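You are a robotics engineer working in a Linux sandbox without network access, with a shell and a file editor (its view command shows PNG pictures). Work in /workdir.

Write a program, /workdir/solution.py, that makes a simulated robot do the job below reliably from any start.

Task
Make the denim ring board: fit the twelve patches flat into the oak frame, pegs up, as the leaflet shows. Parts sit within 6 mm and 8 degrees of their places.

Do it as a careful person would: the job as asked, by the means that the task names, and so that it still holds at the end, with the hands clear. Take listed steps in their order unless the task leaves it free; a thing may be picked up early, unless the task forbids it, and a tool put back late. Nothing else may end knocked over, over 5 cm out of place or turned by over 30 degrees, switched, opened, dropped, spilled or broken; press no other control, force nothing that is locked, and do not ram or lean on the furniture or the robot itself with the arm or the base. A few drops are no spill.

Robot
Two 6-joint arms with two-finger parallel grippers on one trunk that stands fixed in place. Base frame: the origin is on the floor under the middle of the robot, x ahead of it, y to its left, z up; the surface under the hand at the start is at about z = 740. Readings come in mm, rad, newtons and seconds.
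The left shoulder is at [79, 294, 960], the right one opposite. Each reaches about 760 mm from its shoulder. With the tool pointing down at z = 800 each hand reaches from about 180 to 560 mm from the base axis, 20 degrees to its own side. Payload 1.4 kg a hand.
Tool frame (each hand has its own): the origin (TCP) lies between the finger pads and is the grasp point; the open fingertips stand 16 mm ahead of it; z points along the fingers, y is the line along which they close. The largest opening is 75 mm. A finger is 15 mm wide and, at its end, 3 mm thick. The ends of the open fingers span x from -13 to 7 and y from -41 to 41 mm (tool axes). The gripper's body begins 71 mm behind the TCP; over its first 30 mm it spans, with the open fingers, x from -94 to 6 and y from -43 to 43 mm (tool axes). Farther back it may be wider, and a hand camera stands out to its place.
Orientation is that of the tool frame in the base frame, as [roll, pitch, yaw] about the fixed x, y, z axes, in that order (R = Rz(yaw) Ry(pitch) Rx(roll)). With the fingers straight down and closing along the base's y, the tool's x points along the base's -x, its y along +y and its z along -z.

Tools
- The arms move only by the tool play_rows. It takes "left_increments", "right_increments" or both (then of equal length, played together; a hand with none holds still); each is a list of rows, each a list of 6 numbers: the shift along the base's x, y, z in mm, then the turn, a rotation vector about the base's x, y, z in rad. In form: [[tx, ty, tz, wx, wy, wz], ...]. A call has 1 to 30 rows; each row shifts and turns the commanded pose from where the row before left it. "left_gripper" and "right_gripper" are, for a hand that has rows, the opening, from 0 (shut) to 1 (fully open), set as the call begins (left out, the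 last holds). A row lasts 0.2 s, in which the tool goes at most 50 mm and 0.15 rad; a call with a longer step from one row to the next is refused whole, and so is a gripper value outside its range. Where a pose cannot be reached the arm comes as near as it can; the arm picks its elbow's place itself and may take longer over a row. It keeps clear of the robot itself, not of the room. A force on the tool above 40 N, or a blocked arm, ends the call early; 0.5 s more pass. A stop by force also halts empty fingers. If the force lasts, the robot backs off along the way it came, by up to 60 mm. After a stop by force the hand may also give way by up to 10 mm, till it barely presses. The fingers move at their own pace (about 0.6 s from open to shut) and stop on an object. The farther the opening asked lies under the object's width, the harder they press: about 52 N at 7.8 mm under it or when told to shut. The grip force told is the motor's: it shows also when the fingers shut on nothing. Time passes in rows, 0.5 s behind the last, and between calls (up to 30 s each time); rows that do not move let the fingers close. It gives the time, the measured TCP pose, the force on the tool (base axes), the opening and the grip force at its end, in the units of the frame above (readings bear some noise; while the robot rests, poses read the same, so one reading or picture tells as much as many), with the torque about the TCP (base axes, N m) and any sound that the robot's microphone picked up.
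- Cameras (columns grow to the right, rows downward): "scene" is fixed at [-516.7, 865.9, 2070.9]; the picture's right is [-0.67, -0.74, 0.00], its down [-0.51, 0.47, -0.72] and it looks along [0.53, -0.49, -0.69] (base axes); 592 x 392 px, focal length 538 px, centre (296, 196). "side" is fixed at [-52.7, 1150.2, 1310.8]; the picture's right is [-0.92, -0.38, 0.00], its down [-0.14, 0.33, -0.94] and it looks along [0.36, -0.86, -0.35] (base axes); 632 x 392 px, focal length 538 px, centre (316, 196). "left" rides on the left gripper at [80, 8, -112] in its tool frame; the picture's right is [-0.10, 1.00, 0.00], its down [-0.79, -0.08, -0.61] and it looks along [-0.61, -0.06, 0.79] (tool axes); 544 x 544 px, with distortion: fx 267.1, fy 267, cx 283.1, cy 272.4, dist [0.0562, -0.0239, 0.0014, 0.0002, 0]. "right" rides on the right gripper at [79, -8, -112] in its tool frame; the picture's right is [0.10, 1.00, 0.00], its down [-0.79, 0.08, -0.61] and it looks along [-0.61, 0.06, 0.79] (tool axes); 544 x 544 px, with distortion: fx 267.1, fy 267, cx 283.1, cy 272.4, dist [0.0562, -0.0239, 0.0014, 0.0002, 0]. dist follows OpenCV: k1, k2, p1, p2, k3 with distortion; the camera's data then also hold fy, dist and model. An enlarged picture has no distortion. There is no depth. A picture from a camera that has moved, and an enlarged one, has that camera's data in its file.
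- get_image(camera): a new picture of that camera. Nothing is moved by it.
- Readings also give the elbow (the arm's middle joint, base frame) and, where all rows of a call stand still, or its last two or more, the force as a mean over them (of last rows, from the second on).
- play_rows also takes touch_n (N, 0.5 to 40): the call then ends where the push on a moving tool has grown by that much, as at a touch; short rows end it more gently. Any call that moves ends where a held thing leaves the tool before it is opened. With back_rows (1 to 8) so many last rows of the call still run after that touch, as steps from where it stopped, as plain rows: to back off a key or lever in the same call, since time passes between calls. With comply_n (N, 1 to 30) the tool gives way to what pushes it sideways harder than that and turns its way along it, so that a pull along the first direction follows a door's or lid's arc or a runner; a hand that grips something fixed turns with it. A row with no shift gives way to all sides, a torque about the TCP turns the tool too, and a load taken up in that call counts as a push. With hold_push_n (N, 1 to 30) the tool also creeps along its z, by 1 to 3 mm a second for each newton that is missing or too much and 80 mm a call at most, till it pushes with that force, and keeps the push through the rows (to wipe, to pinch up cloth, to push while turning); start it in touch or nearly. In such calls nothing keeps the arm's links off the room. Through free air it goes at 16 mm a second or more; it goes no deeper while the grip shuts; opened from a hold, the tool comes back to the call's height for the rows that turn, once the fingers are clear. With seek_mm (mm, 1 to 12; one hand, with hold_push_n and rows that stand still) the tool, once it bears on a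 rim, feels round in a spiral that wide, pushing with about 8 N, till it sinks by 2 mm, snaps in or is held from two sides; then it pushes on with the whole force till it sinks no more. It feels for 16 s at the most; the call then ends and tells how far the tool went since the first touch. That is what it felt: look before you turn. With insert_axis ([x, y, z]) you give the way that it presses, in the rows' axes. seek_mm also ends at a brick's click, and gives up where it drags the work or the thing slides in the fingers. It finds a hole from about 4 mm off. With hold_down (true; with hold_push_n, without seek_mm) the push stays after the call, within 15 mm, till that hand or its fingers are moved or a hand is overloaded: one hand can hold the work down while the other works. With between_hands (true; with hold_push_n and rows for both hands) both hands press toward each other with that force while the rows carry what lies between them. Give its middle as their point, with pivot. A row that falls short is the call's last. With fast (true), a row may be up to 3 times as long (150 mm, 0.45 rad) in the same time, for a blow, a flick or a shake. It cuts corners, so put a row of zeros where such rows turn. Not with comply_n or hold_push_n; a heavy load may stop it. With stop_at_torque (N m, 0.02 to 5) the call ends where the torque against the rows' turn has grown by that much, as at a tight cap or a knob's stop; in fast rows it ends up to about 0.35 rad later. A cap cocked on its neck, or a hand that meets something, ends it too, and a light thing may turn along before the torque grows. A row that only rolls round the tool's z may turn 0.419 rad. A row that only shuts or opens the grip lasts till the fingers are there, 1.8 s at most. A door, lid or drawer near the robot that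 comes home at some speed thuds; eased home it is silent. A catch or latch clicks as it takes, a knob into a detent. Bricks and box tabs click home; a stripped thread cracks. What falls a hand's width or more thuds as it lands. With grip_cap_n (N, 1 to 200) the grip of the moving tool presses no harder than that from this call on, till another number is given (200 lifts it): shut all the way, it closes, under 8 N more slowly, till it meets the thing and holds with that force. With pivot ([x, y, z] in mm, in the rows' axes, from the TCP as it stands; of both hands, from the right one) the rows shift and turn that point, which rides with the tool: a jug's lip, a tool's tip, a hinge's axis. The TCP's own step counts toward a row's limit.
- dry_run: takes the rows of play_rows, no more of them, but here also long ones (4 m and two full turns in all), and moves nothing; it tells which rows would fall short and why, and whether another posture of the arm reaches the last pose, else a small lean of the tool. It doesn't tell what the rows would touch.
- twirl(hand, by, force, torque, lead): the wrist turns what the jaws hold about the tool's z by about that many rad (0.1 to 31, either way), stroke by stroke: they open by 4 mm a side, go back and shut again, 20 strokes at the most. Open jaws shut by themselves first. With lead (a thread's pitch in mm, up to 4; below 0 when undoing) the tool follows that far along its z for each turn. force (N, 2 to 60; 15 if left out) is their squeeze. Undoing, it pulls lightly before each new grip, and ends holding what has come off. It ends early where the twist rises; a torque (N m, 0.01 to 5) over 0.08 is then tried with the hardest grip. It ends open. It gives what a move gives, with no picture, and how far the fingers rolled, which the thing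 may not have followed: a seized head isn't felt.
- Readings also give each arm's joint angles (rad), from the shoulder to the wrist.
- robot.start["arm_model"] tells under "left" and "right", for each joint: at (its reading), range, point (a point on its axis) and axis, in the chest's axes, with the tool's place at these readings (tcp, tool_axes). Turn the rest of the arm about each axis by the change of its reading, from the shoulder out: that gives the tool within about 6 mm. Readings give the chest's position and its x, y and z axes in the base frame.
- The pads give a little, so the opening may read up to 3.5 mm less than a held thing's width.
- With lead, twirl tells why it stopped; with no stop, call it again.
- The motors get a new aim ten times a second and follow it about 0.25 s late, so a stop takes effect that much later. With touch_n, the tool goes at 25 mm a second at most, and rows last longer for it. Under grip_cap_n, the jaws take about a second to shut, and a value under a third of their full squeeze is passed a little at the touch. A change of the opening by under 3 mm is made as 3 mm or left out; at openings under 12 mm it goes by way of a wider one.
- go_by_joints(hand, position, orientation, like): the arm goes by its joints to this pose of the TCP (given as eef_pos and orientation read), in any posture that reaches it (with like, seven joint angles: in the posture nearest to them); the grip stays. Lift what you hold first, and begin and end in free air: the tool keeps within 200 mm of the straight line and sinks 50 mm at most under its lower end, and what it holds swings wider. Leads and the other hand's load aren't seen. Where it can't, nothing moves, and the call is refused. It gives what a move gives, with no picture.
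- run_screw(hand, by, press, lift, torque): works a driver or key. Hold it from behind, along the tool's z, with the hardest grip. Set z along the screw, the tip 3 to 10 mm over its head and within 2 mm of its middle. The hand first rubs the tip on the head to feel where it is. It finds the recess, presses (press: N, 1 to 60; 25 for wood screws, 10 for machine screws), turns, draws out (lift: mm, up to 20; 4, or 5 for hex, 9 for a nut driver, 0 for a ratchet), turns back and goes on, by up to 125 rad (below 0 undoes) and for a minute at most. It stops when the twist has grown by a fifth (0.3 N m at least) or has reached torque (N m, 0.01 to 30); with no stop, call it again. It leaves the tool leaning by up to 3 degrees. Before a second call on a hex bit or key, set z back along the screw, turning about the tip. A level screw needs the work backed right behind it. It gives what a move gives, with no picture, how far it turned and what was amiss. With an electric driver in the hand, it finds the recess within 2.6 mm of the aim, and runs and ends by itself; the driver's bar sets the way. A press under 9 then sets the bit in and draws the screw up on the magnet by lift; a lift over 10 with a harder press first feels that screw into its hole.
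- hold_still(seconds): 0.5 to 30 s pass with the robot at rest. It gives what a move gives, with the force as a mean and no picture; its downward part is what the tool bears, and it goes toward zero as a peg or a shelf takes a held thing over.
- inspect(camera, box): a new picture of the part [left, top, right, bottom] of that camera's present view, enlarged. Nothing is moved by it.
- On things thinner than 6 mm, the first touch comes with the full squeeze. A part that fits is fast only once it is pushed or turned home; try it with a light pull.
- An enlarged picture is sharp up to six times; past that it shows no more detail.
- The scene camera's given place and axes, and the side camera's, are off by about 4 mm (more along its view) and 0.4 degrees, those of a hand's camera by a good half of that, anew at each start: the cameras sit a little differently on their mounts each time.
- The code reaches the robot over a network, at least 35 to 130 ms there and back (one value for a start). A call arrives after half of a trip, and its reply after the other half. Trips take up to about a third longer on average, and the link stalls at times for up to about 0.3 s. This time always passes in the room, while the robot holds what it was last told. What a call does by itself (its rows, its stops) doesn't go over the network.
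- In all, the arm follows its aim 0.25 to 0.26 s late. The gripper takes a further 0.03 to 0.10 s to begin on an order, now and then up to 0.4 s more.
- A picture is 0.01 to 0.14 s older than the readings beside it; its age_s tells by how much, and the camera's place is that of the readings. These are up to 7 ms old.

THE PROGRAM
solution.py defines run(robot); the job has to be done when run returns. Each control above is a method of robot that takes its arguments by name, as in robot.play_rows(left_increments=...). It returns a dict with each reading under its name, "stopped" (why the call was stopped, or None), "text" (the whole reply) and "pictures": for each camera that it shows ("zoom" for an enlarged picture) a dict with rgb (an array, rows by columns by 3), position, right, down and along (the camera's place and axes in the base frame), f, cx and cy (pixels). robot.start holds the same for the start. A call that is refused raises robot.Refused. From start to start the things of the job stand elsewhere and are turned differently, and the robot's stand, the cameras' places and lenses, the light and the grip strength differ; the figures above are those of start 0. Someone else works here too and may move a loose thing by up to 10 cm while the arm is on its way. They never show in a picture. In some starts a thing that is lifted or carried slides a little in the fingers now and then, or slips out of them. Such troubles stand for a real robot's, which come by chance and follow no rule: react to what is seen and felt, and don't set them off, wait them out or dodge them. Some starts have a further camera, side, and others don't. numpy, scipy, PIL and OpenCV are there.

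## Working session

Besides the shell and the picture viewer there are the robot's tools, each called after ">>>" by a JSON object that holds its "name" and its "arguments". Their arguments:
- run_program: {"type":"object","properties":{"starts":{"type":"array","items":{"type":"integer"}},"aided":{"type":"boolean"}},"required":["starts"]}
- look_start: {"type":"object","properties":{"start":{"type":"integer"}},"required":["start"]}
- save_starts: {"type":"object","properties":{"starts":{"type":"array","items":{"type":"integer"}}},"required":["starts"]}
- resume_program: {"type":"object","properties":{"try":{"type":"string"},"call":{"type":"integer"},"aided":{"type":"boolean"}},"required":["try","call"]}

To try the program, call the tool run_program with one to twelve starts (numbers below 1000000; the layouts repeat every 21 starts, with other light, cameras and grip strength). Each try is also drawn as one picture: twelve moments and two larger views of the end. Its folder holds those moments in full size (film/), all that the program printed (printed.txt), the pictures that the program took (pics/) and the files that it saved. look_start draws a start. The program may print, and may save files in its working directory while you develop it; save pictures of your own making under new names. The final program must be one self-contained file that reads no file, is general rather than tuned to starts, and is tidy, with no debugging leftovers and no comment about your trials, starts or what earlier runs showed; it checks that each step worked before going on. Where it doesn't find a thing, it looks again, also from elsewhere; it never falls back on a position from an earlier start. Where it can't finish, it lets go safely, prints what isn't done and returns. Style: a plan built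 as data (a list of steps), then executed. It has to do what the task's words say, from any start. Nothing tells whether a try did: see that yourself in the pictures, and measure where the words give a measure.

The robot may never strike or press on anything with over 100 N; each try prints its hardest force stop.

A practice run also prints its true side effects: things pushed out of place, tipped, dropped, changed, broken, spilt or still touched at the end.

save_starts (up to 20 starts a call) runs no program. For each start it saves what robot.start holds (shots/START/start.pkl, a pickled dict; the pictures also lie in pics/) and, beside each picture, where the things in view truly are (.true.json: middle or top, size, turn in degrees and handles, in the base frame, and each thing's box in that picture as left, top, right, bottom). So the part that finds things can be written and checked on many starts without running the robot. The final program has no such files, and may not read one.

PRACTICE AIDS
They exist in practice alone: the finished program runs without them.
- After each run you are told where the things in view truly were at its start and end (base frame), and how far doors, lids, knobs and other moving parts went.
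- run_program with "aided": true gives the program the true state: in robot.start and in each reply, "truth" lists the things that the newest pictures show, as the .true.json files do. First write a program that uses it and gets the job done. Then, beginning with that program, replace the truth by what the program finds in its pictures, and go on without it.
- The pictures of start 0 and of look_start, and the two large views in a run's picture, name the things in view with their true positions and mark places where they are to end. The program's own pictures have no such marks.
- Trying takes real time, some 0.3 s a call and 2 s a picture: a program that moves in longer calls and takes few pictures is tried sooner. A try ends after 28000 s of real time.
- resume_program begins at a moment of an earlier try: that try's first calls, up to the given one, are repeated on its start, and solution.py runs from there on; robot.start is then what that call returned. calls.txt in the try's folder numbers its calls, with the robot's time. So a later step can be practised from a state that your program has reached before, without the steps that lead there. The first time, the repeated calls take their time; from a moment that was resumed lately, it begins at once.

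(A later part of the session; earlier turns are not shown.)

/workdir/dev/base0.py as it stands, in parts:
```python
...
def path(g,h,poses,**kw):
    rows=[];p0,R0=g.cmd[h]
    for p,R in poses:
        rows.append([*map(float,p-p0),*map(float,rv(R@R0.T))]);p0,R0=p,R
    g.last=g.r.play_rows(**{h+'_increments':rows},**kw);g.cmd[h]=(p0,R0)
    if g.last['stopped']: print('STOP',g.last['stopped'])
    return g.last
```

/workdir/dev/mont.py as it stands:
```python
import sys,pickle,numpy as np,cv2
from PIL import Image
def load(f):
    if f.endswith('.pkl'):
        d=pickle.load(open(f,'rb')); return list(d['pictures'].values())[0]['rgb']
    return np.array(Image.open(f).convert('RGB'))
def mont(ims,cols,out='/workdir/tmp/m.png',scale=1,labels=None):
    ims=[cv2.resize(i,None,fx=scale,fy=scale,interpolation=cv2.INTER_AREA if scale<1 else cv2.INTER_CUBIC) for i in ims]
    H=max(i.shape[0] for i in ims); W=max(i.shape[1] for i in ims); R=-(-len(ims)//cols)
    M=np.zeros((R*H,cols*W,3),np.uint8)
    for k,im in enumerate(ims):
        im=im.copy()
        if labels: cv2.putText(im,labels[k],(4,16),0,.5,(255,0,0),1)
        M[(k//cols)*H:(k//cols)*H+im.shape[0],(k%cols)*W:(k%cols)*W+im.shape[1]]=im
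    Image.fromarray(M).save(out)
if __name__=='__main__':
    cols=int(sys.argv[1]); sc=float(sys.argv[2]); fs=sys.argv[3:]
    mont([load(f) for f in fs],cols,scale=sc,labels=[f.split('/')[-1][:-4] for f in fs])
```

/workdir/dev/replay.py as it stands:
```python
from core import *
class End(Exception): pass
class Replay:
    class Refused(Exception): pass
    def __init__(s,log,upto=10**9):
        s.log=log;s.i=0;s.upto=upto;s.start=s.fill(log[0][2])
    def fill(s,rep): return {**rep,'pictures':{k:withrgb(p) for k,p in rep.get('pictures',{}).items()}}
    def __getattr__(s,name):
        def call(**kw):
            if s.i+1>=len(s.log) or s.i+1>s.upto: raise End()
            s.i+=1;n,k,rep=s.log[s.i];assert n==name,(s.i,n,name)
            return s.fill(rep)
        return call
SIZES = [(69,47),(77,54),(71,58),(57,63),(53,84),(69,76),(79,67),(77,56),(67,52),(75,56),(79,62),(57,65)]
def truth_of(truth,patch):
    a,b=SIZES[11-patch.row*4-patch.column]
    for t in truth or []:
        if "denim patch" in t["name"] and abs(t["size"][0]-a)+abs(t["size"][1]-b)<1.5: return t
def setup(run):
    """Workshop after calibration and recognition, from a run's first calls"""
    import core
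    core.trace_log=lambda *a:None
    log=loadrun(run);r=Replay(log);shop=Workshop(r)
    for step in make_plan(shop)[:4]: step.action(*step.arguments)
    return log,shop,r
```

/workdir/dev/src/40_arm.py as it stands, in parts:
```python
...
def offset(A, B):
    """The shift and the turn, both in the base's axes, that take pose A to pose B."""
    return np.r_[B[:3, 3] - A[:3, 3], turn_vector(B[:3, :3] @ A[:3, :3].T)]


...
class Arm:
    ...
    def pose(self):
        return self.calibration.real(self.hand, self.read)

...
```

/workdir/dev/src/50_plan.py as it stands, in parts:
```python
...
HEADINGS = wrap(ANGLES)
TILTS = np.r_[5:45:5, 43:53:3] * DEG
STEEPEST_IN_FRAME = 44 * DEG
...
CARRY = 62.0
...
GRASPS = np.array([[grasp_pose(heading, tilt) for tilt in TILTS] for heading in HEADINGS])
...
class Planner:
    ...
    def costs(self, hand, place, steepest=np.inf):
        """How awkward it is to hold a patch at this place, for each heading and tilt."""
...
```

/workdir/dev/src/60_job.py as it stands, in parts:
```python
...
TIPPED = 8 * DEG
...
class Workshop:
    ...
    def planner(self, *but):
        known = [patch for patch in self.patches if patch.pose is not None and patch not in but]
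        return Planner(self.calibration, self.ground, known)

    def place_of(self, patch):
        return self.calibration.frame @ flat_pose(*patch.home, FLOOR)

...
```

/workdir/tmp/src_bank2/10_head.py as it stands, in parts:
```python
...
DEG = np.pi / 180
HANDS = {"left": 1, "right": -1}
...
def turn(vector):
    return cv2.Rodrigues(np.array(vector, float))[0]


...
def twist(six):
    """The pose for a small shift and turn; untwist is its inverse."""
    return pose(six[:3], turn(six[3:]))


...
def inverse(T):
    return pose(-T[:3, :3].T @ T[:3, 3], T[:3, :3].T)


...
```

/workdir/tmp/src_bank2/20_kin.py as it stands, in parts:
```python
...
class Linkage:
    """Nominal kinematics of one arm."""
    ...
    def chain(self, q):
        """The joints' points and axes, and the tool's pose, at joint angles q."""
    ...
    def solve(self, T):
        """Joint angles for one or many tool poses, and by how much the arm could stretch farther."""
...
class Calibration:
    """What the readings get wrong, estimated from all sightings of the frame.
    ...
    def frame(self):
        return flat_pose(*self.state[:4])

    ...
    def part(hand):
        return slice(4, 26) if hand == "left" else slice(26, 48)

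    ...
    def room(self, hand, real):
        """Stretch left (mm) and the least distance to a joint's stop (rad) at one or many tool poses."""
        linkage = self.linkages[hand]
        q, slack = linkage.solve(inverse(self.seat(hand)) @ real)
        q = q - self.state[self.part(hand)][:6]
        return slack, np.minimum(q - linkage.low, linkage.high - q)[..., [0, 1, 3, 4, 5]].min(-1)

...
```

```bash
cd /workdir/dev; cat > t44.py <<'E'
from core import *
import sys
from scipy.optimize import least_squares
def load(run,h):
    o,st=pickle.load(open(f'/workdir/tmp/res_{run}.pk','rb'))
    log=pickle.load(open(f'/workdir/runs/{run}/log.pk','rb'))
    L=Linkage(h,log[0][2]);D=[x for x in o if x[1]==h]
    return L,D,st[Calibration.part(h)]
def fit(L,D,spread,feat):
    base=pose(L.base)
    def pred(p,x):
        q=x[2];g=x[4]
        dq=p[:6]+np.r_[0,p[6:10]*g[1:5],0]+feat(p[22:],q,g)
        return base@twist(p[16:22])@inverse(base)@L.chain(q+dq)[2]@inverse(L.chain(q)[2])@x[6]@twist(p[10:16])
    W=np.r_[[1/1.]*3,[1/(0.25*DEG)]*3]
    def res(p): return np.r_[np.concatenate([offset(pred(p*spread,x),x[7])*W for x in D]),p]
    s=least_squares(res,np.zeros(len(spread)),loss='soft_l1',f_scale=2)
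    R=np.array([offset(pred(s.x*spread,x),x[7]) for x in D])
    return s.x*spread,R,s.cost
if __name__=='__main__':
  A=Calibration.ARM_SPREAD
  for run in sys.argv[1:]:
    for h in HANDS:
        L,D,st=load(run,h)
        D=[x for x in D if np.sqrt(np.trace(x[5][:3,:3]))<6]
        B=A.copy();B[:3]=4*DEG
        for name,sp,feat in [('as is',A,lambda p,q,g:0),('wide',B,lambda p,q,g:0),('gain',np.r_[A,[2*DEG]*6],lambda p,q,g:p*(q-[0,.8,1,1,1.57,0]))]:
            p,R,c=fit(L,D,sp,feat)
            print(run,h,len(D),name,'cost %.0f'%c,R[:,:3].std(0).round(1),(p[:10]/DEG).round(1),p[16:19].round(0),(p[22:]/DEG).round(1))
E
timeout 550 python3 t44.py 025_start14 025_start0 025_start13
```

```text
025_start14 left 37 as is cost 209 [2.6 1.5 1.5] [ 0.4 -2.9  4.3 -8.6 -0.2  0.9  0.2  0.  -0.5 -0.4] [-2. -1.  4.] []
025_start14 left 37 wide cost 190 [2.4 1.6 1.4] [ 0.5 -4.1  5.7 -9.  -0.1  0.9  0.2 -0.1 -0.4 -0.4] [-1. -2.  5.] []
025_start14 left 37 gain cost 180 [2.4 1.3 1.5] [ 0.3 -1.2  4.1 -9.4 -0.2  0.9  0.   0.2  0.3 -0. ] [-1. -0.  6.] [0.4 1.8 0.8 1.1 0.5 0.1]
025_start14 right 57 as is cost 55 [0.5 0.8 0.6] [ 0.3  0.2  0.1  0.7  2.3  1.7  0.   0.  -0.   0.7] [9. 2. 1.] []
025_start14 right 57 wide cost 55 [0.5 0.8 0.6] [ 0.3  0.2  0.1  0.7  2.3  1.8  0.   0.  -0.   0.7] [9. 2. 1.] []
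025_start14 right 57 gain cost 52 [0.5 0.8 0.6] [ 0.3  0.3 -0.2  0.8  2.3  1.8  0.   0.   0.   0. ] [9. 2. 1.] [-0.1  0.1  0.1  0.  -0.7 -0. ]
025_start0 left 37 as is cost 43 [0.8 0.9 0.4] [-0.1 -0.2  0.2  0.8 -1.  -0.9  0.1  0.   0.1  0.2] [ 5.  2. -1.] []
025_start0 left 37 wide cost 43 [0.7 0.9 0.5] [-0.2 -0.2  0.3  0.8 -1.  -0.9  0.1  0.   0.1  0.2] [ 6.  2. -1.] []
025_start0 left 37 gain cost 40 [0.7 0.9 0.4] [-0.2  0.3  0.2  0.7 -1.  -0.9  0.   0.1  0.2  0. ] [ 6.  2. -1.] [ 0.1  0.5  0.2  0.2 -0.3  0. ]
025_start0 right 53 as is cost 72 [0.6 0.9 0.6] [-0.1  0.2  0.5 -1.3  0.   0.4  0.1  0.   0.3  0.4] [-3. -0.  1.] []
025_start0 right 53 wide cost 72 [0.6 0.9 0.6] [-0.1  0.2  0.7 -1.4  0.   0.4  0.1 -0.   0.3  0.4] [-3. -0.  1.] []
025_start0 right 53 gain cost 68 [0.6 0.9 0.5] [-0.   0.5  0.2 -1.2 -0.   0.4  0.   0.   0.3 -0. ] [-3. -1.  0.] [-0.   0.3  0.2 -0.  -0.4  0.1]
025_start13 left 26 as is cost 23 [0.5 0.9 0.5] [-0.2  0.  -0.1  1.6  0.3 -1.8  0.   0.   0.3 -0.1] [-4.  2. -0.] []
025_start13 left 26 wide cost 23 [0.5 0.9 0.5] [-0.2  0.  -0.1  1.6  0.3 -1.8  0.   0.   0.3 -0.1] [-4.  2. -0.] []
025_start13 left 26 gain cost 21 [0.5 0.9 0.4] [-0.2  0.2  0.1  1.7  0.2 -1.8  0.   0.   0.1 -0. ] [-4.  2. -1.] [ 0.1  0.2 -0.1 -0.2  0.2  0.1]
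025_start13 right 61 as is cost 416 [2.8 2.9 1.2] [-0.   1.  -1.3  4.4 -1.1  2.2  0.1 -0.1 -0.4  0.5] [-1. -4. -0.] []
025_start13 right 61 wide cost 412 [2.8 2.9 1.2] [-0.1  1.6 -2.   4.6 -1.1  2.2  0.  -0.  -0.4  0.4] [-2. -4. -0.] []
025_start13 right 61 gain cost 386 [2.9 2.9 1.1] [-0.2  1.4 -0.9  4.4 -1.1  2.2 -0.   0.  -0.2 -0.1] [ 1. -3. -1.] [ 0.4  0.3 -0.5 -0.1 -0.9  0.2]
```

```bash
cd /workdir/dev; cat > t45.py <<'E'
from t44 import *
for run,h in (('025_start14','left'),('025_start13','right')):
    L,D,st=load(run,h);print(run,(st[:10]/DEG).round(1),st[16:19])
    for x in D:
        q=x[2];qm,_=L.solve(x[7]);P=turn((0,0,L.side*q[0]))
        d=offset(x[6],x[7])
        print(x[0],q,'raw',(P@d[:3]).round(1),(P@d[3:]/DEG).round(1),'dq',((qm-q)/DEG).round(1),'g %.2f'%x[4][3],'sd %.1f'%np.sqrt(np.trace(x[5][:3,:3])))
E
python3 t45.py | awk 'NR<=39 || NR%2==0'
```

```text
025_start14 [ 0.4 -2.4  4.2 -9.5 -0.3  0.7  0.1  0.3 -0.2 -0. ] [ 0.52 -2.72  4.23]
70 [0.69 0.86 0.62 1.38 1.57 0.  ] raw [22.5 -6.2  0.2] [ 0.1 -5.7  0.3] dq [ 0.8 -1.4  3.4 -7.7  0.5  1. ] g 0.44 sd 0.9
70 [ 0.46  0.97  0.64  1.31  1.15 -1.06] raw [22.7 -6.8 -0.4] [-0.2 -5.2 -0.1] dq [ 0.7 -0.1  1.2 -6.6  0.   0.6] g 0.36 sd 0.6
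70 [ 0.69  0.49  1.71  0.34  1.56 -0.01] raw [  9.5 -10.   12.4] [-0.1 -5.9  0.2] dq [ 1.4 -2.7  3.8 -7.1  1.   1.3] g 0.95 sd 0.5
70 [0.88 0.94 0.67 1.29 1.91 0.92] raw [19.2 -9.1  1.3] [ 0.3 -5.9  0.2] dq [ 1.1 -2.4  5.3 -8.3  0.7  1.3] g 0.40 sd 0.7
70 [0.7  1.04 0.66 1.1  1.58 0.01] raw [21.  -8.8  0.4] [-0.  -5.8 -0. ] dq [ 1.  -1.7  4.3 -8.4  0.4  0.8] g 0.54 sd 0.5
70 [-0.04  0.14  1.42  1.44  1.56 -0.04] raw [15.9  0.1  1.7] [-0.3 -6.4  0.3] dq [-0.2 -2.5  2.5 -6.4 -0.3  0.2] g 0.22 sd 3.3
70 [0.2  0.57 1.   1.23 1.58 0.03] raw [18.5 -3.7  3.8] [-0.4 -6.   0.2] dq [ 0.3 -2.1  3.6 -7.6 -0.1  0.6] g 0.53 sd 10.6
70 [0.5  0.43 1.1  1.44 1.59 0.15] raw [15.6 -7.2  2.2] [-0.1 -5.9  0.4] dq [ 1.  -2.4  3.2 -6.6  0.2  1.4] g 0.25 sd 2.4
70 [ 0.64  0.37  1.39  1.39  1.58 -0.05] raw [15.3 -7.5 -1.8] [-0.  -6.   0.4] dq [ 1.1 -2.3  2.8 -6.5  0.1  1.5] g -0.04 sd 3.6
139 [0.54 1.05 0.9  0.71 1.77 0.29] raw [17.  -8.9  5.2] [ 0.  -6.3 -0.5] dq [ 0.9 -2.4  5.6 -9.4  0.3  0.3] g 0.77 sd 1.6
143 [0.53 1.09 0.96 0.61 1.78 0.31] raw [17.  -5.9  4.9] [ 0.2 -6.9 -0.5] dq [  0.6  -2.6   6.5 -10.7   0.3   0. ] g 0.76 sd 1.4
147 [0.54 1.11 0.93 0.64 1.79 0.31] raw [17.  -5.8  5.1] [ 0.1 -6.3 -0.1] dq [ 0.6 -2.1  5.1 -9.1  0.4  0.5] g 0.74 sd 1.3
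151 [0.54 1.14 0.94 0.59 1.79 0.32] raw [16.7 -5.5  5.2] [ 0.1 -6.3 -0.1] dq [ 0.6 -2.2  5.3 -9.4  0.4  0.4] g 0.74 sd 1.0
155 [0.52 1.13 0.95 0.57 1.76 0.28] raw [17.1 -7.7  4.9] [ 0.  -6.5 -0.4] dq [ 0.8 -2.2  5.5 -9.8  0.2  0.3] g 0.77 sd 1.0
159 [0.52 1.07 0.88 0.72 1.76 0.28] raw [17.8 -7.4  4. ] [-0.1 -6.3 -0.3] dq [ 0.7 -2.2  5.3 -9.3  0.1  0.4] g 0.74 sd 1.7
172 [0.6  1.09 0.86 0.6  1.67 0.13] raw [16.2 -6.5  7. ] [-0.3 -5.6  0. ] dq [ 0.6 -1.6  4.  -7.9  0.2  0.6] g 0.93 sd 0.8
176 [0.62 1.15 0.88 0.51 1.69 0.13] raw [15.4 -6.1  7.3] [-0.4 -5.6 -0.1] dq [ 0.5 -1.6  4.  -7.8 -0.1  0.6] g 0.94 sd 0.8
180 [0.62 1.19 0.9  0.46 1.69 0.13] raw [15.2 -6.8  7.6] [-0.2 -5.6  0.2] dq [ 0.7 -1.6  4.  -7.9  0.4  0.8] g 0.94 sd 1.2
184 [0.59 1.18 0.9  0.45 1.66 0.11] raw [14.9 -8.7  7.7] [-0.4 -5.6 -0.3] dq [ 0.7 -1.7  4.2 -8.  -0.1  0.6] g 0.95 sd 0.8
188 [0.59 1.11 0.86 0.57 1.66 0.1 ] raw [16.  -9.1  6.7] [-0.4 -5.6 -0.2] dq [ 0.8 -1.6  3.9 -7.9  0.1  0.7] g 0.94 sd 0.7
493 [0.73 1.28 0.35 1.46 1.83 0.93] raw [27.8 -2.6 -7. ] [-0.  -5.5  0.1] dq [ 0.3  4.  -6.6 -2.9  0.   0.4] g 0.07 sd 0.5
497 [0.75 1.22 0.59 1.29 1.84 0.96] raw [22.4 -4.5 -5.4] [ 0.2 -5.6  0.2] dq [ 0.5 -0.7  2.5 -7.2  0.3  0.8] g 0.06 sd 0.4
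501 [0.75 1.26 0.52 1.31 1.85 0.95] raw [23.8 -5.5 -6.6] [ 0.1 -5.6 -0. ] dq [ 0.6 -0.1  1.5 -6.9  0.1  0.6] g 0.06 sd 0.4
505 [0.75 1.27 0.57 1.26 1.85 0.95] raw [22.5 -5.  -6. ] [ 0.1 -5.6  0.1] dq [ 0.6 -0.7  2.7 -7.5  0.2  0.6] g 0.06 sd 0.4
510 [0.75 1.06 1.   0.91 1.94 0.95] raw [14.1 -8.7  1.8] [ 0.3 -6.   0.5] dq [ 1.1 -2.8  5.7 -8.3  0.7  1.6] g 0.28 sd 0.6
514 [0.75 1.03 0.97 1.   1.94 0.95] raw [14.7 -8.9  0.4] [ 0.4 -5.9  0.4] dq [ 1.1 -2.7  5.5 -8.1  0.7  1.5] g 0.22 sd 0.6
518 [0.74 1.24 0.47 1.35 1.88 0.93] raw [25.1 -5.9 -6.2] [ 0.1 -5.6 -0.1] dq [ 0.7  0.7  0.2 -6.3  0.2  0.5] g 0.11 sd 0.4
522 [0.73 1.23 0.56 1.29 1.84 0.93] raw [23.3 -4.5 -5.9] [ 0.1 -5.7  0.1] dq [ 0.5 -0.4  2.1 -7.2  0.2  0.6] g 0.07 sd 0.4
526 [0.74 1.26 0.53 1.31 1.84 0.95] raw [23.8 -3.8 -6.4] [ 0.1 -5.6  0.2] dq [ 0.4 -0.   1.5 -6.9  0.2  0.6] g 0.06 sd 0.4
530 [0.74 1.26 0.58 1.25 1.84 0.95] raw [22.2 -4.3 -5.9] [ 0.1 -5.7  0.2] dq [ 0.5 -0.9  3.1 -7.7  0.2  0.7] g 0.07 sd 0.4
535 [0.75 1.06 1.   0.91 1.95 0.94] raw [14.2 -8.5  1.8] [ 0.3 -6.   0.4] dq [ 1.1 -2.8  5.6 -8.2  0.7  1.5] g 0.27 sd 0.8
539 [0.75 1.04 0.96 1.   1.95 0.95] raw [15.  -8.4  0.6] [ 0.4 -5.9  0.4] dq [ 1.1 -2.6  5.4 -8.1  0.7  1.5] g 0.22 sd 0.6
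543 [0.75 1.37 0.31 1.4  1.85 0.94] raw [28.3 -7.7 -5. ] [ 0.1 -5.7 -0.1] dq [ 0.8  2.7 -4.3 -3.9  0.2  0.8] g 0.07 sd 0.4
547 [0.73 1.18 0.67 1.23 1.85 0.93] raw [21.  -6.9 -4.7] [ 0.2 -5.7  0.1] dq [ 0.8 -1.3  3.6 -7.8  0.3  0.9] g 0.09 sd 0.5
551 [0.74 1.3  0.44 1.36 1.84 0.94] raw [25.5 -3.3 -7.1] [ 0.1 -5.6  0.1] dq [ 0.4  1.7 -1.9 -5.2  0.1  0.4] g 0.07 sd 0.4
555 [0.75 1.22 0.59 1.28 1.84 0.95] raw [22.5 -4.7 -5.7] [ 0.2 -5.6  0.2] dq [ 0.6 -0.7  2.7 -7.4  0.3  0.8] g 0.07 sd 0.4
559 [0.74 1.22 0.66 1.21 1.84 0.95] raw [21.2 -5.1 -4.9] [ 0.2 -5.7  0.2] dq [ 0.6 -1.2  3.5 -7.8  0.3  0.9] g 0.08 sd 0.5
564 [0.75 1.06 1.   0.9  1.94 0.94] raw [14.3 -8.8  1.8] [ 0.3 -6.   0.4] dq [ 1.1 -2.8  5.6 -8.3  0.7  1.5] g 0.28 sd 0.6
025_start13 [ 0.1  1.6 -0.9  4.6 -1.6  2.5  0.  -0.1 -0.5  0.8] [ 0.71 -5.54 -1.46]
54 [ 0.46  0.7   0.86  1.28  1.6  -0.02] raw [-12.8   0.6  -2.9] [ 1.8  3.5 -1.8] dq [-0.6  0.7 -0.9  3.7 -1.4  1.6] g 0.48 sd 1.1
54 [ 0.47  0.32  1.95  0.2   1.62 -0.01] raw [-12.1  -0.5 -10. ] [ 2.2  3.6 -0.9] dq [-0.9  0.6 -0.1  3.1 -1.7  1.4] g 1.04 sd 0.5
54 [ 0.46  0.98  0.73  1.13  1.6  -0.02] raw [-15.6   0.5  -4.7] [ 1.8  3.8 -2. ] dq [-0.5  0.2  0.3  3.3 -1.3  1.9] g 0.48 sd 0.5
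54 [-0.18  0.67  0.85  1.28  1.58  0.01] raw [-12.3   2.   -2.7] [ 2.3  3.5 -2.2] dq [-0.6  0.8 -1.2  3.9 -1.7  2.2] g 0.56 sd 18.2
54 [0.2  0.56 1.01 1.22 1.58 0.03] raw [-12.4   0.2  -3. ] [ 2.   3.5 -2.1] dq [-0.7  0.6 -0.6  3.5 -1.5  1.9] g 0.56 sd 1.1
54 [ 0.63  0.37  1.39  1.39  1.57 -0.06] raw [-12.3  -1.3   2.1] [ 0.9  3.4 -2.8] dq [-1.   0.4 -0.4  3.3 -1.   1.7] g -0.05 sd 1.9
99 [ 0.24  0.97  1.15  0.45  1.42 -0.35] raw [-12.3  -0.3  -7.6] [ 2.3  4.  -1.4] dq [-0.6  1.  -1.3  4.  -1.6  1.8] g 0.89 sd 1.0
107 [ 0.22  1.03  1.12  0.44  1.39 -0.37] raw [-12.9   0.4  -7.5] [ 2.6  4.1 -1.4] dq [-0.7  0.9 -1.2  4.  -1.9  1.9] g 0.87 sd 1.3
203 [0.46 1.01 0.97 0.47 1.65 0.05] raw [-12.3  -0.2 -11.3] [ 2.2  3.4 -1.1] dq [-0.5  0.6 -0.1  3.1 -1.4  1.7] g 1.06 sd 5.2
211 [0.45 1.1  1.03 0.34 1.66 0.06] raw [-12.7  -0.5 -10.6] [ 2.2  3.6 -1.1] dq [-0.5  0.7 -0.6  3.6 -1.4  1.8] g 1.05 sd 6.7
220 [0.47 1.11 0.82 0.54 1.67 0.06] raw [-13.8  -0.5 -12.9] [ 2.1  3.7 -1.4] dq [-0.5  0.7 -0.   3.3 -1.2  2. ] g 1.03 sd 4.4
250 [ 0.36  0.97  1.15  0.44  1.53 -0.17] raw [-12.5  -1.2  -8.8] [ 2.3  3.8 -1.3] dq [-0.7  0.9 -1.1  3.9 -1.7  1.7] g 0.92 sd 0.7
258 [ 0.36  0.99  1.18  0.37  1.52 -0.17] raw [-12.8  -0.5  -8.9] [ 2.3  3.8 -1.1] dq [-0.7  0.9 -1.   3.8 -1.7  1.6] g 0.93 sd 0.7
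266 [ 0.34  1.01  0.96  0.6   1.51 -0.19] raw [-12.8  -2.8  -9.5] [ 2.4  3.9 -1.4] dq [-0.9  1.  -1.1  3.8 -1.8  1.7] g 0.90 sd 0.8
286 [0.37 0.98 0.95 1.04 1.93 1.23] raw [-13.   -0.3  -3.7] [ 1.6  3.1 -2.4] dq [-0.5  0.6 -0.7  3.9 -1.3  2.1] g 0.28 sd 0.9
294 [0.36 1.03 0.98 0.97 1.94 1.24] raw [-12.6   2.3  -3.6] [ 1.7  3.2 -2.1] dq [-0.3  1.  -1.4  4.4 -1.4  2.2] g 0.27 sd 0.7
302 [0.34 1.07 0.98 0.92 1.92 1.21] raw [-13.    2.3  -3.7] [ 1.8  3.1 -1.9] dq [-0.3  0.7 -0.9  4.  -1.5  2. ] g 0.28 sd 0.5
380 [ 0.53  0.92  1.09  0.64  1.48 -0.3 ] raw [-14.3  -4.   -7.1] [ 1.8  4.1 -2.1] dq [-0.9  0.8 -0.9  4.  -1.1  1.8] g 0.78 sd 1.4
388 [ 0.53  0.95  1.17  0.52  1.46 -0.32] raw [-14.4  -3.   -7.1] [ 2.   4.3 -1.8] dq [-0.9  0.9 -1.1  4.3 -1.4  1.7] g 0.80 sd 0.9
396 [ 0.51  1.07  1.01  0.58  1.45 -0.33] raw [-14.8  -4.5  -6.8] [ 2.2  4.3 -1.7] dq [-1.1  1.  -1.4  4.6 -1.6  1.5] g 0.78 sd 0.7
404 [ 0.46  0.95  0.92  0.94  1.6  -0.03] raw [-14.1   0.2  -4.9] [ 1.9  3.7 -1.8] dq [-0.6  0.7 -0.7  3.7 -1.4  1.7] g 0.53 sd 0.5
427 [0.32 0.88 1.23 0.83 1.59 0.11] raw [-12.9   1.   -1.5] [ 1.8  3.5 -2.1] dq [-0.6  0.6 -0.6  3.5 -1.5  1.8] g 0.30 sd 0.6
435 [0.32 0.92 1.26 0.78 1.6  0.1 ] raw [-12.9   0.9  -1.7] [ 1.6  3.3 -2.1] dq [-0.6  0.5 -0.4  3.3 -1.3  1.8] g 0.30 sd 0.6
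443 [0.31 0.74 1.42 0.67 1.62 0.08] raw [-13.2  -0.3  -4.3] [ 1.9  3.4 -2.1] dq [-0.7  0.6 -0.3  3.3 -1.4  1.8] g 0.50 sd 0.7
475 [ 0.56  1.32  0.32  1.41  1.1  -1.32] raw [-20.   -0.3  -3.6] [ 0.2  5.7 -1.7] dq [-0.1  2.7 -4.5  6.8 -0.1  1.8] g 0.15 sd 3.6
487 [ 0.55  1.37  0.34  1.38  1.1  -1.34] raw [-24.6  12.4  -6.5] [ 1.2  6.2 -0.8] dq [ 0.9 -1.4  4.7  2.  -1.3  2. ] g 0.09 sd 3.6
495 [ 0.54  1.37  0.31  1.39  1.1  -1.35] raw [-22.7   4.3  -6.2] [ 0.8  5.9 -1.4] dq [ 0.2 -1.6  4.8  1.7 -0.8  1.8] g 0.11 sd 3.8
503 [ 0.54  1.37  0.3   1.4   1.1  -1.36] raw [-24.    5.5  -5.4] [ 0.8  6.  -1.5] dq [ 0.3 -2.5  6.5  1.1 -0.8  2. ] g 0.11 sd 3.7
511 [ 0.54  1.37  0.34  1.35  1.1  -1.36] raw [-25.8  12.5  -6.1] [ 1.4  6.1 -0.9] dq [ 0.9 -3.1  7.9  0.3 -1.4  2.1] g 0.12 sd 3.6
519 [ 0.54  1.35  0.32  1.39  1.09 -1.36] raw [-21.2  -1.2  -4.7] [ 0.5  5.4 -2.1] dq [-0.3 -2.6  6.5  0.6 -0.5  2. ] g 0.11 sd 3.8
527 [ 0.54  1.34  0.34  1.39  1.09 -1.36] raw [-20.5  -1.9  -4.6] [ 0.5  5.2 -2.1] dq [-0.4 -2.3  5.8  0.8 -0.5  2. ] g 0.12 sd 3.8
535 [ 0.54  1.29  0.51  1.27  1.09 -1.37] raw [-22.6   8.7  -4.8] [ 1.6  5.6 -1.4] dq [ 0.4 -1.   3.3  2.2 -1.5  2.2] g 0.12 sd 3.4
```

```bash
cd /workdir; for r in runs/02[0-5]_*; do python3 - $r <<'E'
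import sys,re,os
r=sys.argv[1]
if not os.path.exists(r+'/trace.txt'): sys.exit()
L=[l for l in open(r+'/trace.txt') if ' carry ' in l]
out=[]
for a,b in zip(L,L[1:]):
    if a.split()[3]==b.split()[3] and int(b.split()[0])-int(a.split()[0])<9: out.append((a.split()[0],a.split()[3],re.findall(r'from \[(.*?)\]',a)[0],re.findall(r'from \[(.*?)\]',b)[0]))
print(r,len(L),out)
E
done; tail -5 runs/025_start4/calls.txt; sed -n 1,5p runs/025_start4/calls.txt
```

```text
runs/021_start15 3 [('85', '#7', '734.5 295.2 740.0 34.2', '748.7 301.5 742.0 30.7')]
runs/021_start2 5 [('89', '#3', '736.4 -279.4 740.1 95.7', '773.6 -263.8 740.1 110.0'), ('106', '#3', '730.8 -262.7 740.1 113.0', '750.3 -279.0 741.4 113.3')]
runs/021_start28 10 [('85', '#7', '799.6 188.8 739.9 99.7', '792.7 202.4 741.6 108.0'), ('102', '#7', '793.5 206.0 739.9 108.2', '786.7 227.1 741.8 113.2'), ('135', '#7', '787.2 240.5 739.9 117.1', '763.3 253.2 741.9 119.8'), ('138', '#7', '763.3 253.2 741.9 119.8', '763.3 253.2 741.9 119.8')]
runs/021_start7 6 [('101', '#7', '804.7 202.8 739.9 102.8', '807.2 218.3 742.5 105.2')]
runs/022_start2 5 [('93', '#3', '753.3 -269.5 740.0 95.8', '777.4 -265.6 740.0 80.0'), ('117', '#3', '735.5 -266.0 740.0 82.1', '753.1 -265.9 740.9 84.5')]
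runs/022_start7 10 [('129', '#7', '810.3 215.9 739.9 99.9', '810.3 215.9 739.9 99.9')]
runs/023_start2 1 []
runs/023_start23 2 []
runs/023_start28 4 [('70', '#7', '799.9 187.9 739.9 100.0', '799.9 187.9 739.9 100.0'), ('94', '#7', '798.7 184.8 744.5 99.4', '796.6 200.9 744.1 99.3')]
runs/023_start7 3 [('70', '#7', '800.8 187.1 739.9 100.0', '800.8 187.1 739.9 100.0')]
runs/024_start44 3 [('85', '#3', '734.5 -247.5 741.9 95.9', '723.8 -268.0 741.5 82.8')]
runs/024_start49 3 [('81', '#7', '731.0 232.1 743.6 99.6', '708.2 269.5 739.9 95.0')]
runs/024_start7 6 [('89', '#7', '799.3 193.0 745.6 92.3', '802.0 211.7 746.8 86.2'), ('102', '#7', '728.5 221.6 747.1 86.3', '706.3 246.7 739.9 95.0')]
runs/025_start0 15 []
runs/025_start11 16 []
runs/025_start13 16 []
runs/025_start14 17 []
runs/025_start4 17 []
runs/025_start5 0 []
runs/025_start6 15 []
runs/025_start8 15 [('465', '#10', '652.0 197.2 740.1 -90.0', '652.4 198.2 739.2 -89.1')]
554 693.4 s inspect
555 693.5 s inspect
556 693.6 s inspect
557 693.7 s inspect
558 696.7 s play_rows
1 1.4 s play_rows
2 2.8 s play_rows
3 4.0 s play_rows
4 4.9 s play_rows
5 5.0 s get_image
```

```bash
cd /workdir/dev; cat > t46.py <<'E'
from replay import *
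import sys
for run in sys.argv[1:]:
    log,shop,r=setup(run);cal=shop.calibration;print(run,cal.frame[:3,3])
    for p in shop.patches: p.pose=None
    for p in shop.patches:
        goal=shop.place_of(p);pl=shop.planner();s=''
        for hand in HANDS:
            low=GRASPS.copy();low[...,:3,3]+=goal[:3,3]
            R=cal.frame[:3,:3]@turn((-TIPPED*(p.row==2),0,0))@cal.frame[:3,:3].T
            high=pose((*goal[:2,3],cal.table+CARRY),R)@GRASPS
            slack=np.minimum(cal.room(hand,low)[0],cal.room(hand,high)[0])
            c=pl.costs(hand,goal[:3,3],STEEPEST_IN_FRAME);ok=np.isfinite(c)
            if not ok.any(): s+=' | %s none'%hand;continue
            k=np.unravel_index(c.argmin(),c.shape)
            s+=' | %s best %.1f hd %.0f tilt %.0f slack %.0f max slack %.0f n>25 %d'%(hand,c.min(),HEADINGS[k[0]]/DEG,TILTS[k[1]]/DEG,slack[k],slack[ok].max(),((slack>25)&ok).any(1).sum())
        print(p.row,p.column,s);p.pose=goal
E
python3 t46.py 025_start13 025_start14
```

```text
025_start13 [550.21 -65.4  740.1 ]
0 0  | left none | right best 0.3 hd 15 tilt 25 slack 27 max slack 103 n>25 25
0 3  | left best 1.3 hd -25 tilt 40 slack 31 max slack 44 n>25 12 | right best 1.6 hd 30 tilt 40 slack 19 max slack 31 n>25 7
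0 2  | left best 2.2 hd -30 tilt 43 slack 13 max slack 13 n>25 0 | right best 0.9 hd 25 tilt 35 slack 25 max slack 58 n>25 15
0 1  | left none | right best 0.5 hd 20 tilt 30 slack 34 max slack 88 n>25 22
1 0  | left none | right best 0.0 hd 20 tilt 15 slack 37 max slack 156 n>25 32
1 3  | left best 0.3 hd -30 tilt 25 slack 25 max slack 101 n>25 24 | right best 0.6 hd 35 tilt 30 slack 25 max slack 79 n>25 20
1 1  | left best 1.4 hd -40 tilt 40 slack 28 max slack 40 n>25 10 | right best 0.1 hd 25 tilt 20 slack 32 max slack 130 n>25 29
1 2  | left best 0.6 hd -35 tilt 30 slack 26 max slack 80 n>25 20 | right best 0.2 hd 30 tilt 25 slack 34 max slack 109 n>25 25
2 0  | left best 1.6 hd -45 tilt 40 slack -7 max slack 6 n>25 0 | right best 0.0 hd 20 tilt 15 slack 54 max slack 173 n>25 47
2 3  | left best 0.0 hd -35 tilt 15 slack 1 max slack 121 n>25 28 | right best 0.1 hd 35 tilt 20 slack 8 max slack 107 n>25 25
2 2  | left best 0.2 hd -40 tilt 25 slack 5 max slack 82 n>25 20 | right best 0.0 hd 30 tilt 15 slack 15 max slack 135 n>25 29
2 1  | left best 0.7 hd -45 tilt 30 slack -9 max slack 46 n>25 12 | right best 0.0 hd 25 tilt 15 slack 42 max slack 162 n>25 37
025_start14 [518.27 -71.7  739.74]
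0 0  | left none | right best 0.1 hd 15 tilt 20 slack 43 max slack 141 n>25 30
0 3  | left best 0.9 hd -30 tilt 35 slack 34 max slack 66 n>25 18 | right best 0.9 hd 30 tilt 35 slack 34 max slack 67 n>25 18
0 2  | left best 1.4 hd -35 tilt 40 slack 23 max slack 35 n>25 9 | right best 0.5 hd 25 tilt 25 slack 19 max slack 95 n>25 23
0 1  | left best 3.2 hd -40 tilt 43 slack 6 max slack 6 n>25 0 | right best 0.1 hd 20 tilt 20 slack 29 max slack 126 n>25 28
1 0  | left best 1.8 hd -45 tilt 43 slack 22 max slack 22 n>25 0 | right best 0.0 hd 20 tilt 15 slack 75 max slack 194 n>25 47
1 3  | left best 0.2 hd -30 tilt 20 slack 27 max slack 124 n>25 27 | right best 0.2 hd 35 tilt 25 slack 37 max slack 113 n>25 26
1 1  | left best 0.9 hd -40 tilt 35 slack 29 max slack 62 n>25 17 | right best 0.0 hd 25 tilt 15 slack 48 max slack 167 n>25 45
1 2  | left best 0.3 hd -35 tilt 25 slack 27 max slack 102 n>25 25 | right best 0.1 hd 30 tilt 20 slack 47 max slack 145 n>25 31
2 0  | left best 1.1 hd -50 tilt 35 slack -7 max slack 26 n>25 4 | right best 0.0 hd 20 tilt 15 slack 92 max slack 211 n>25 47
2 3  | left best 0.0 hd -35 tilt 15 slack 24 max slack 144 n>25 31 | right best 0.0 hd 40 tilt 15 slack 21 max slack 141 n>25 30
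2 2  | left best 0.1 hd -40 tilt 20 slack 6 max slack 104 n>25 25 | right best 0.0 hd 30 tilt 15 slack 50 max slack 170 n>25 47
2 1  | left best 0.5 hd -45 tilt 30 slack 12 max slack 68 n>25 17 | right best 0.0 hd 25 tilt 15 slack 79 max slack 199 n>25 47
```

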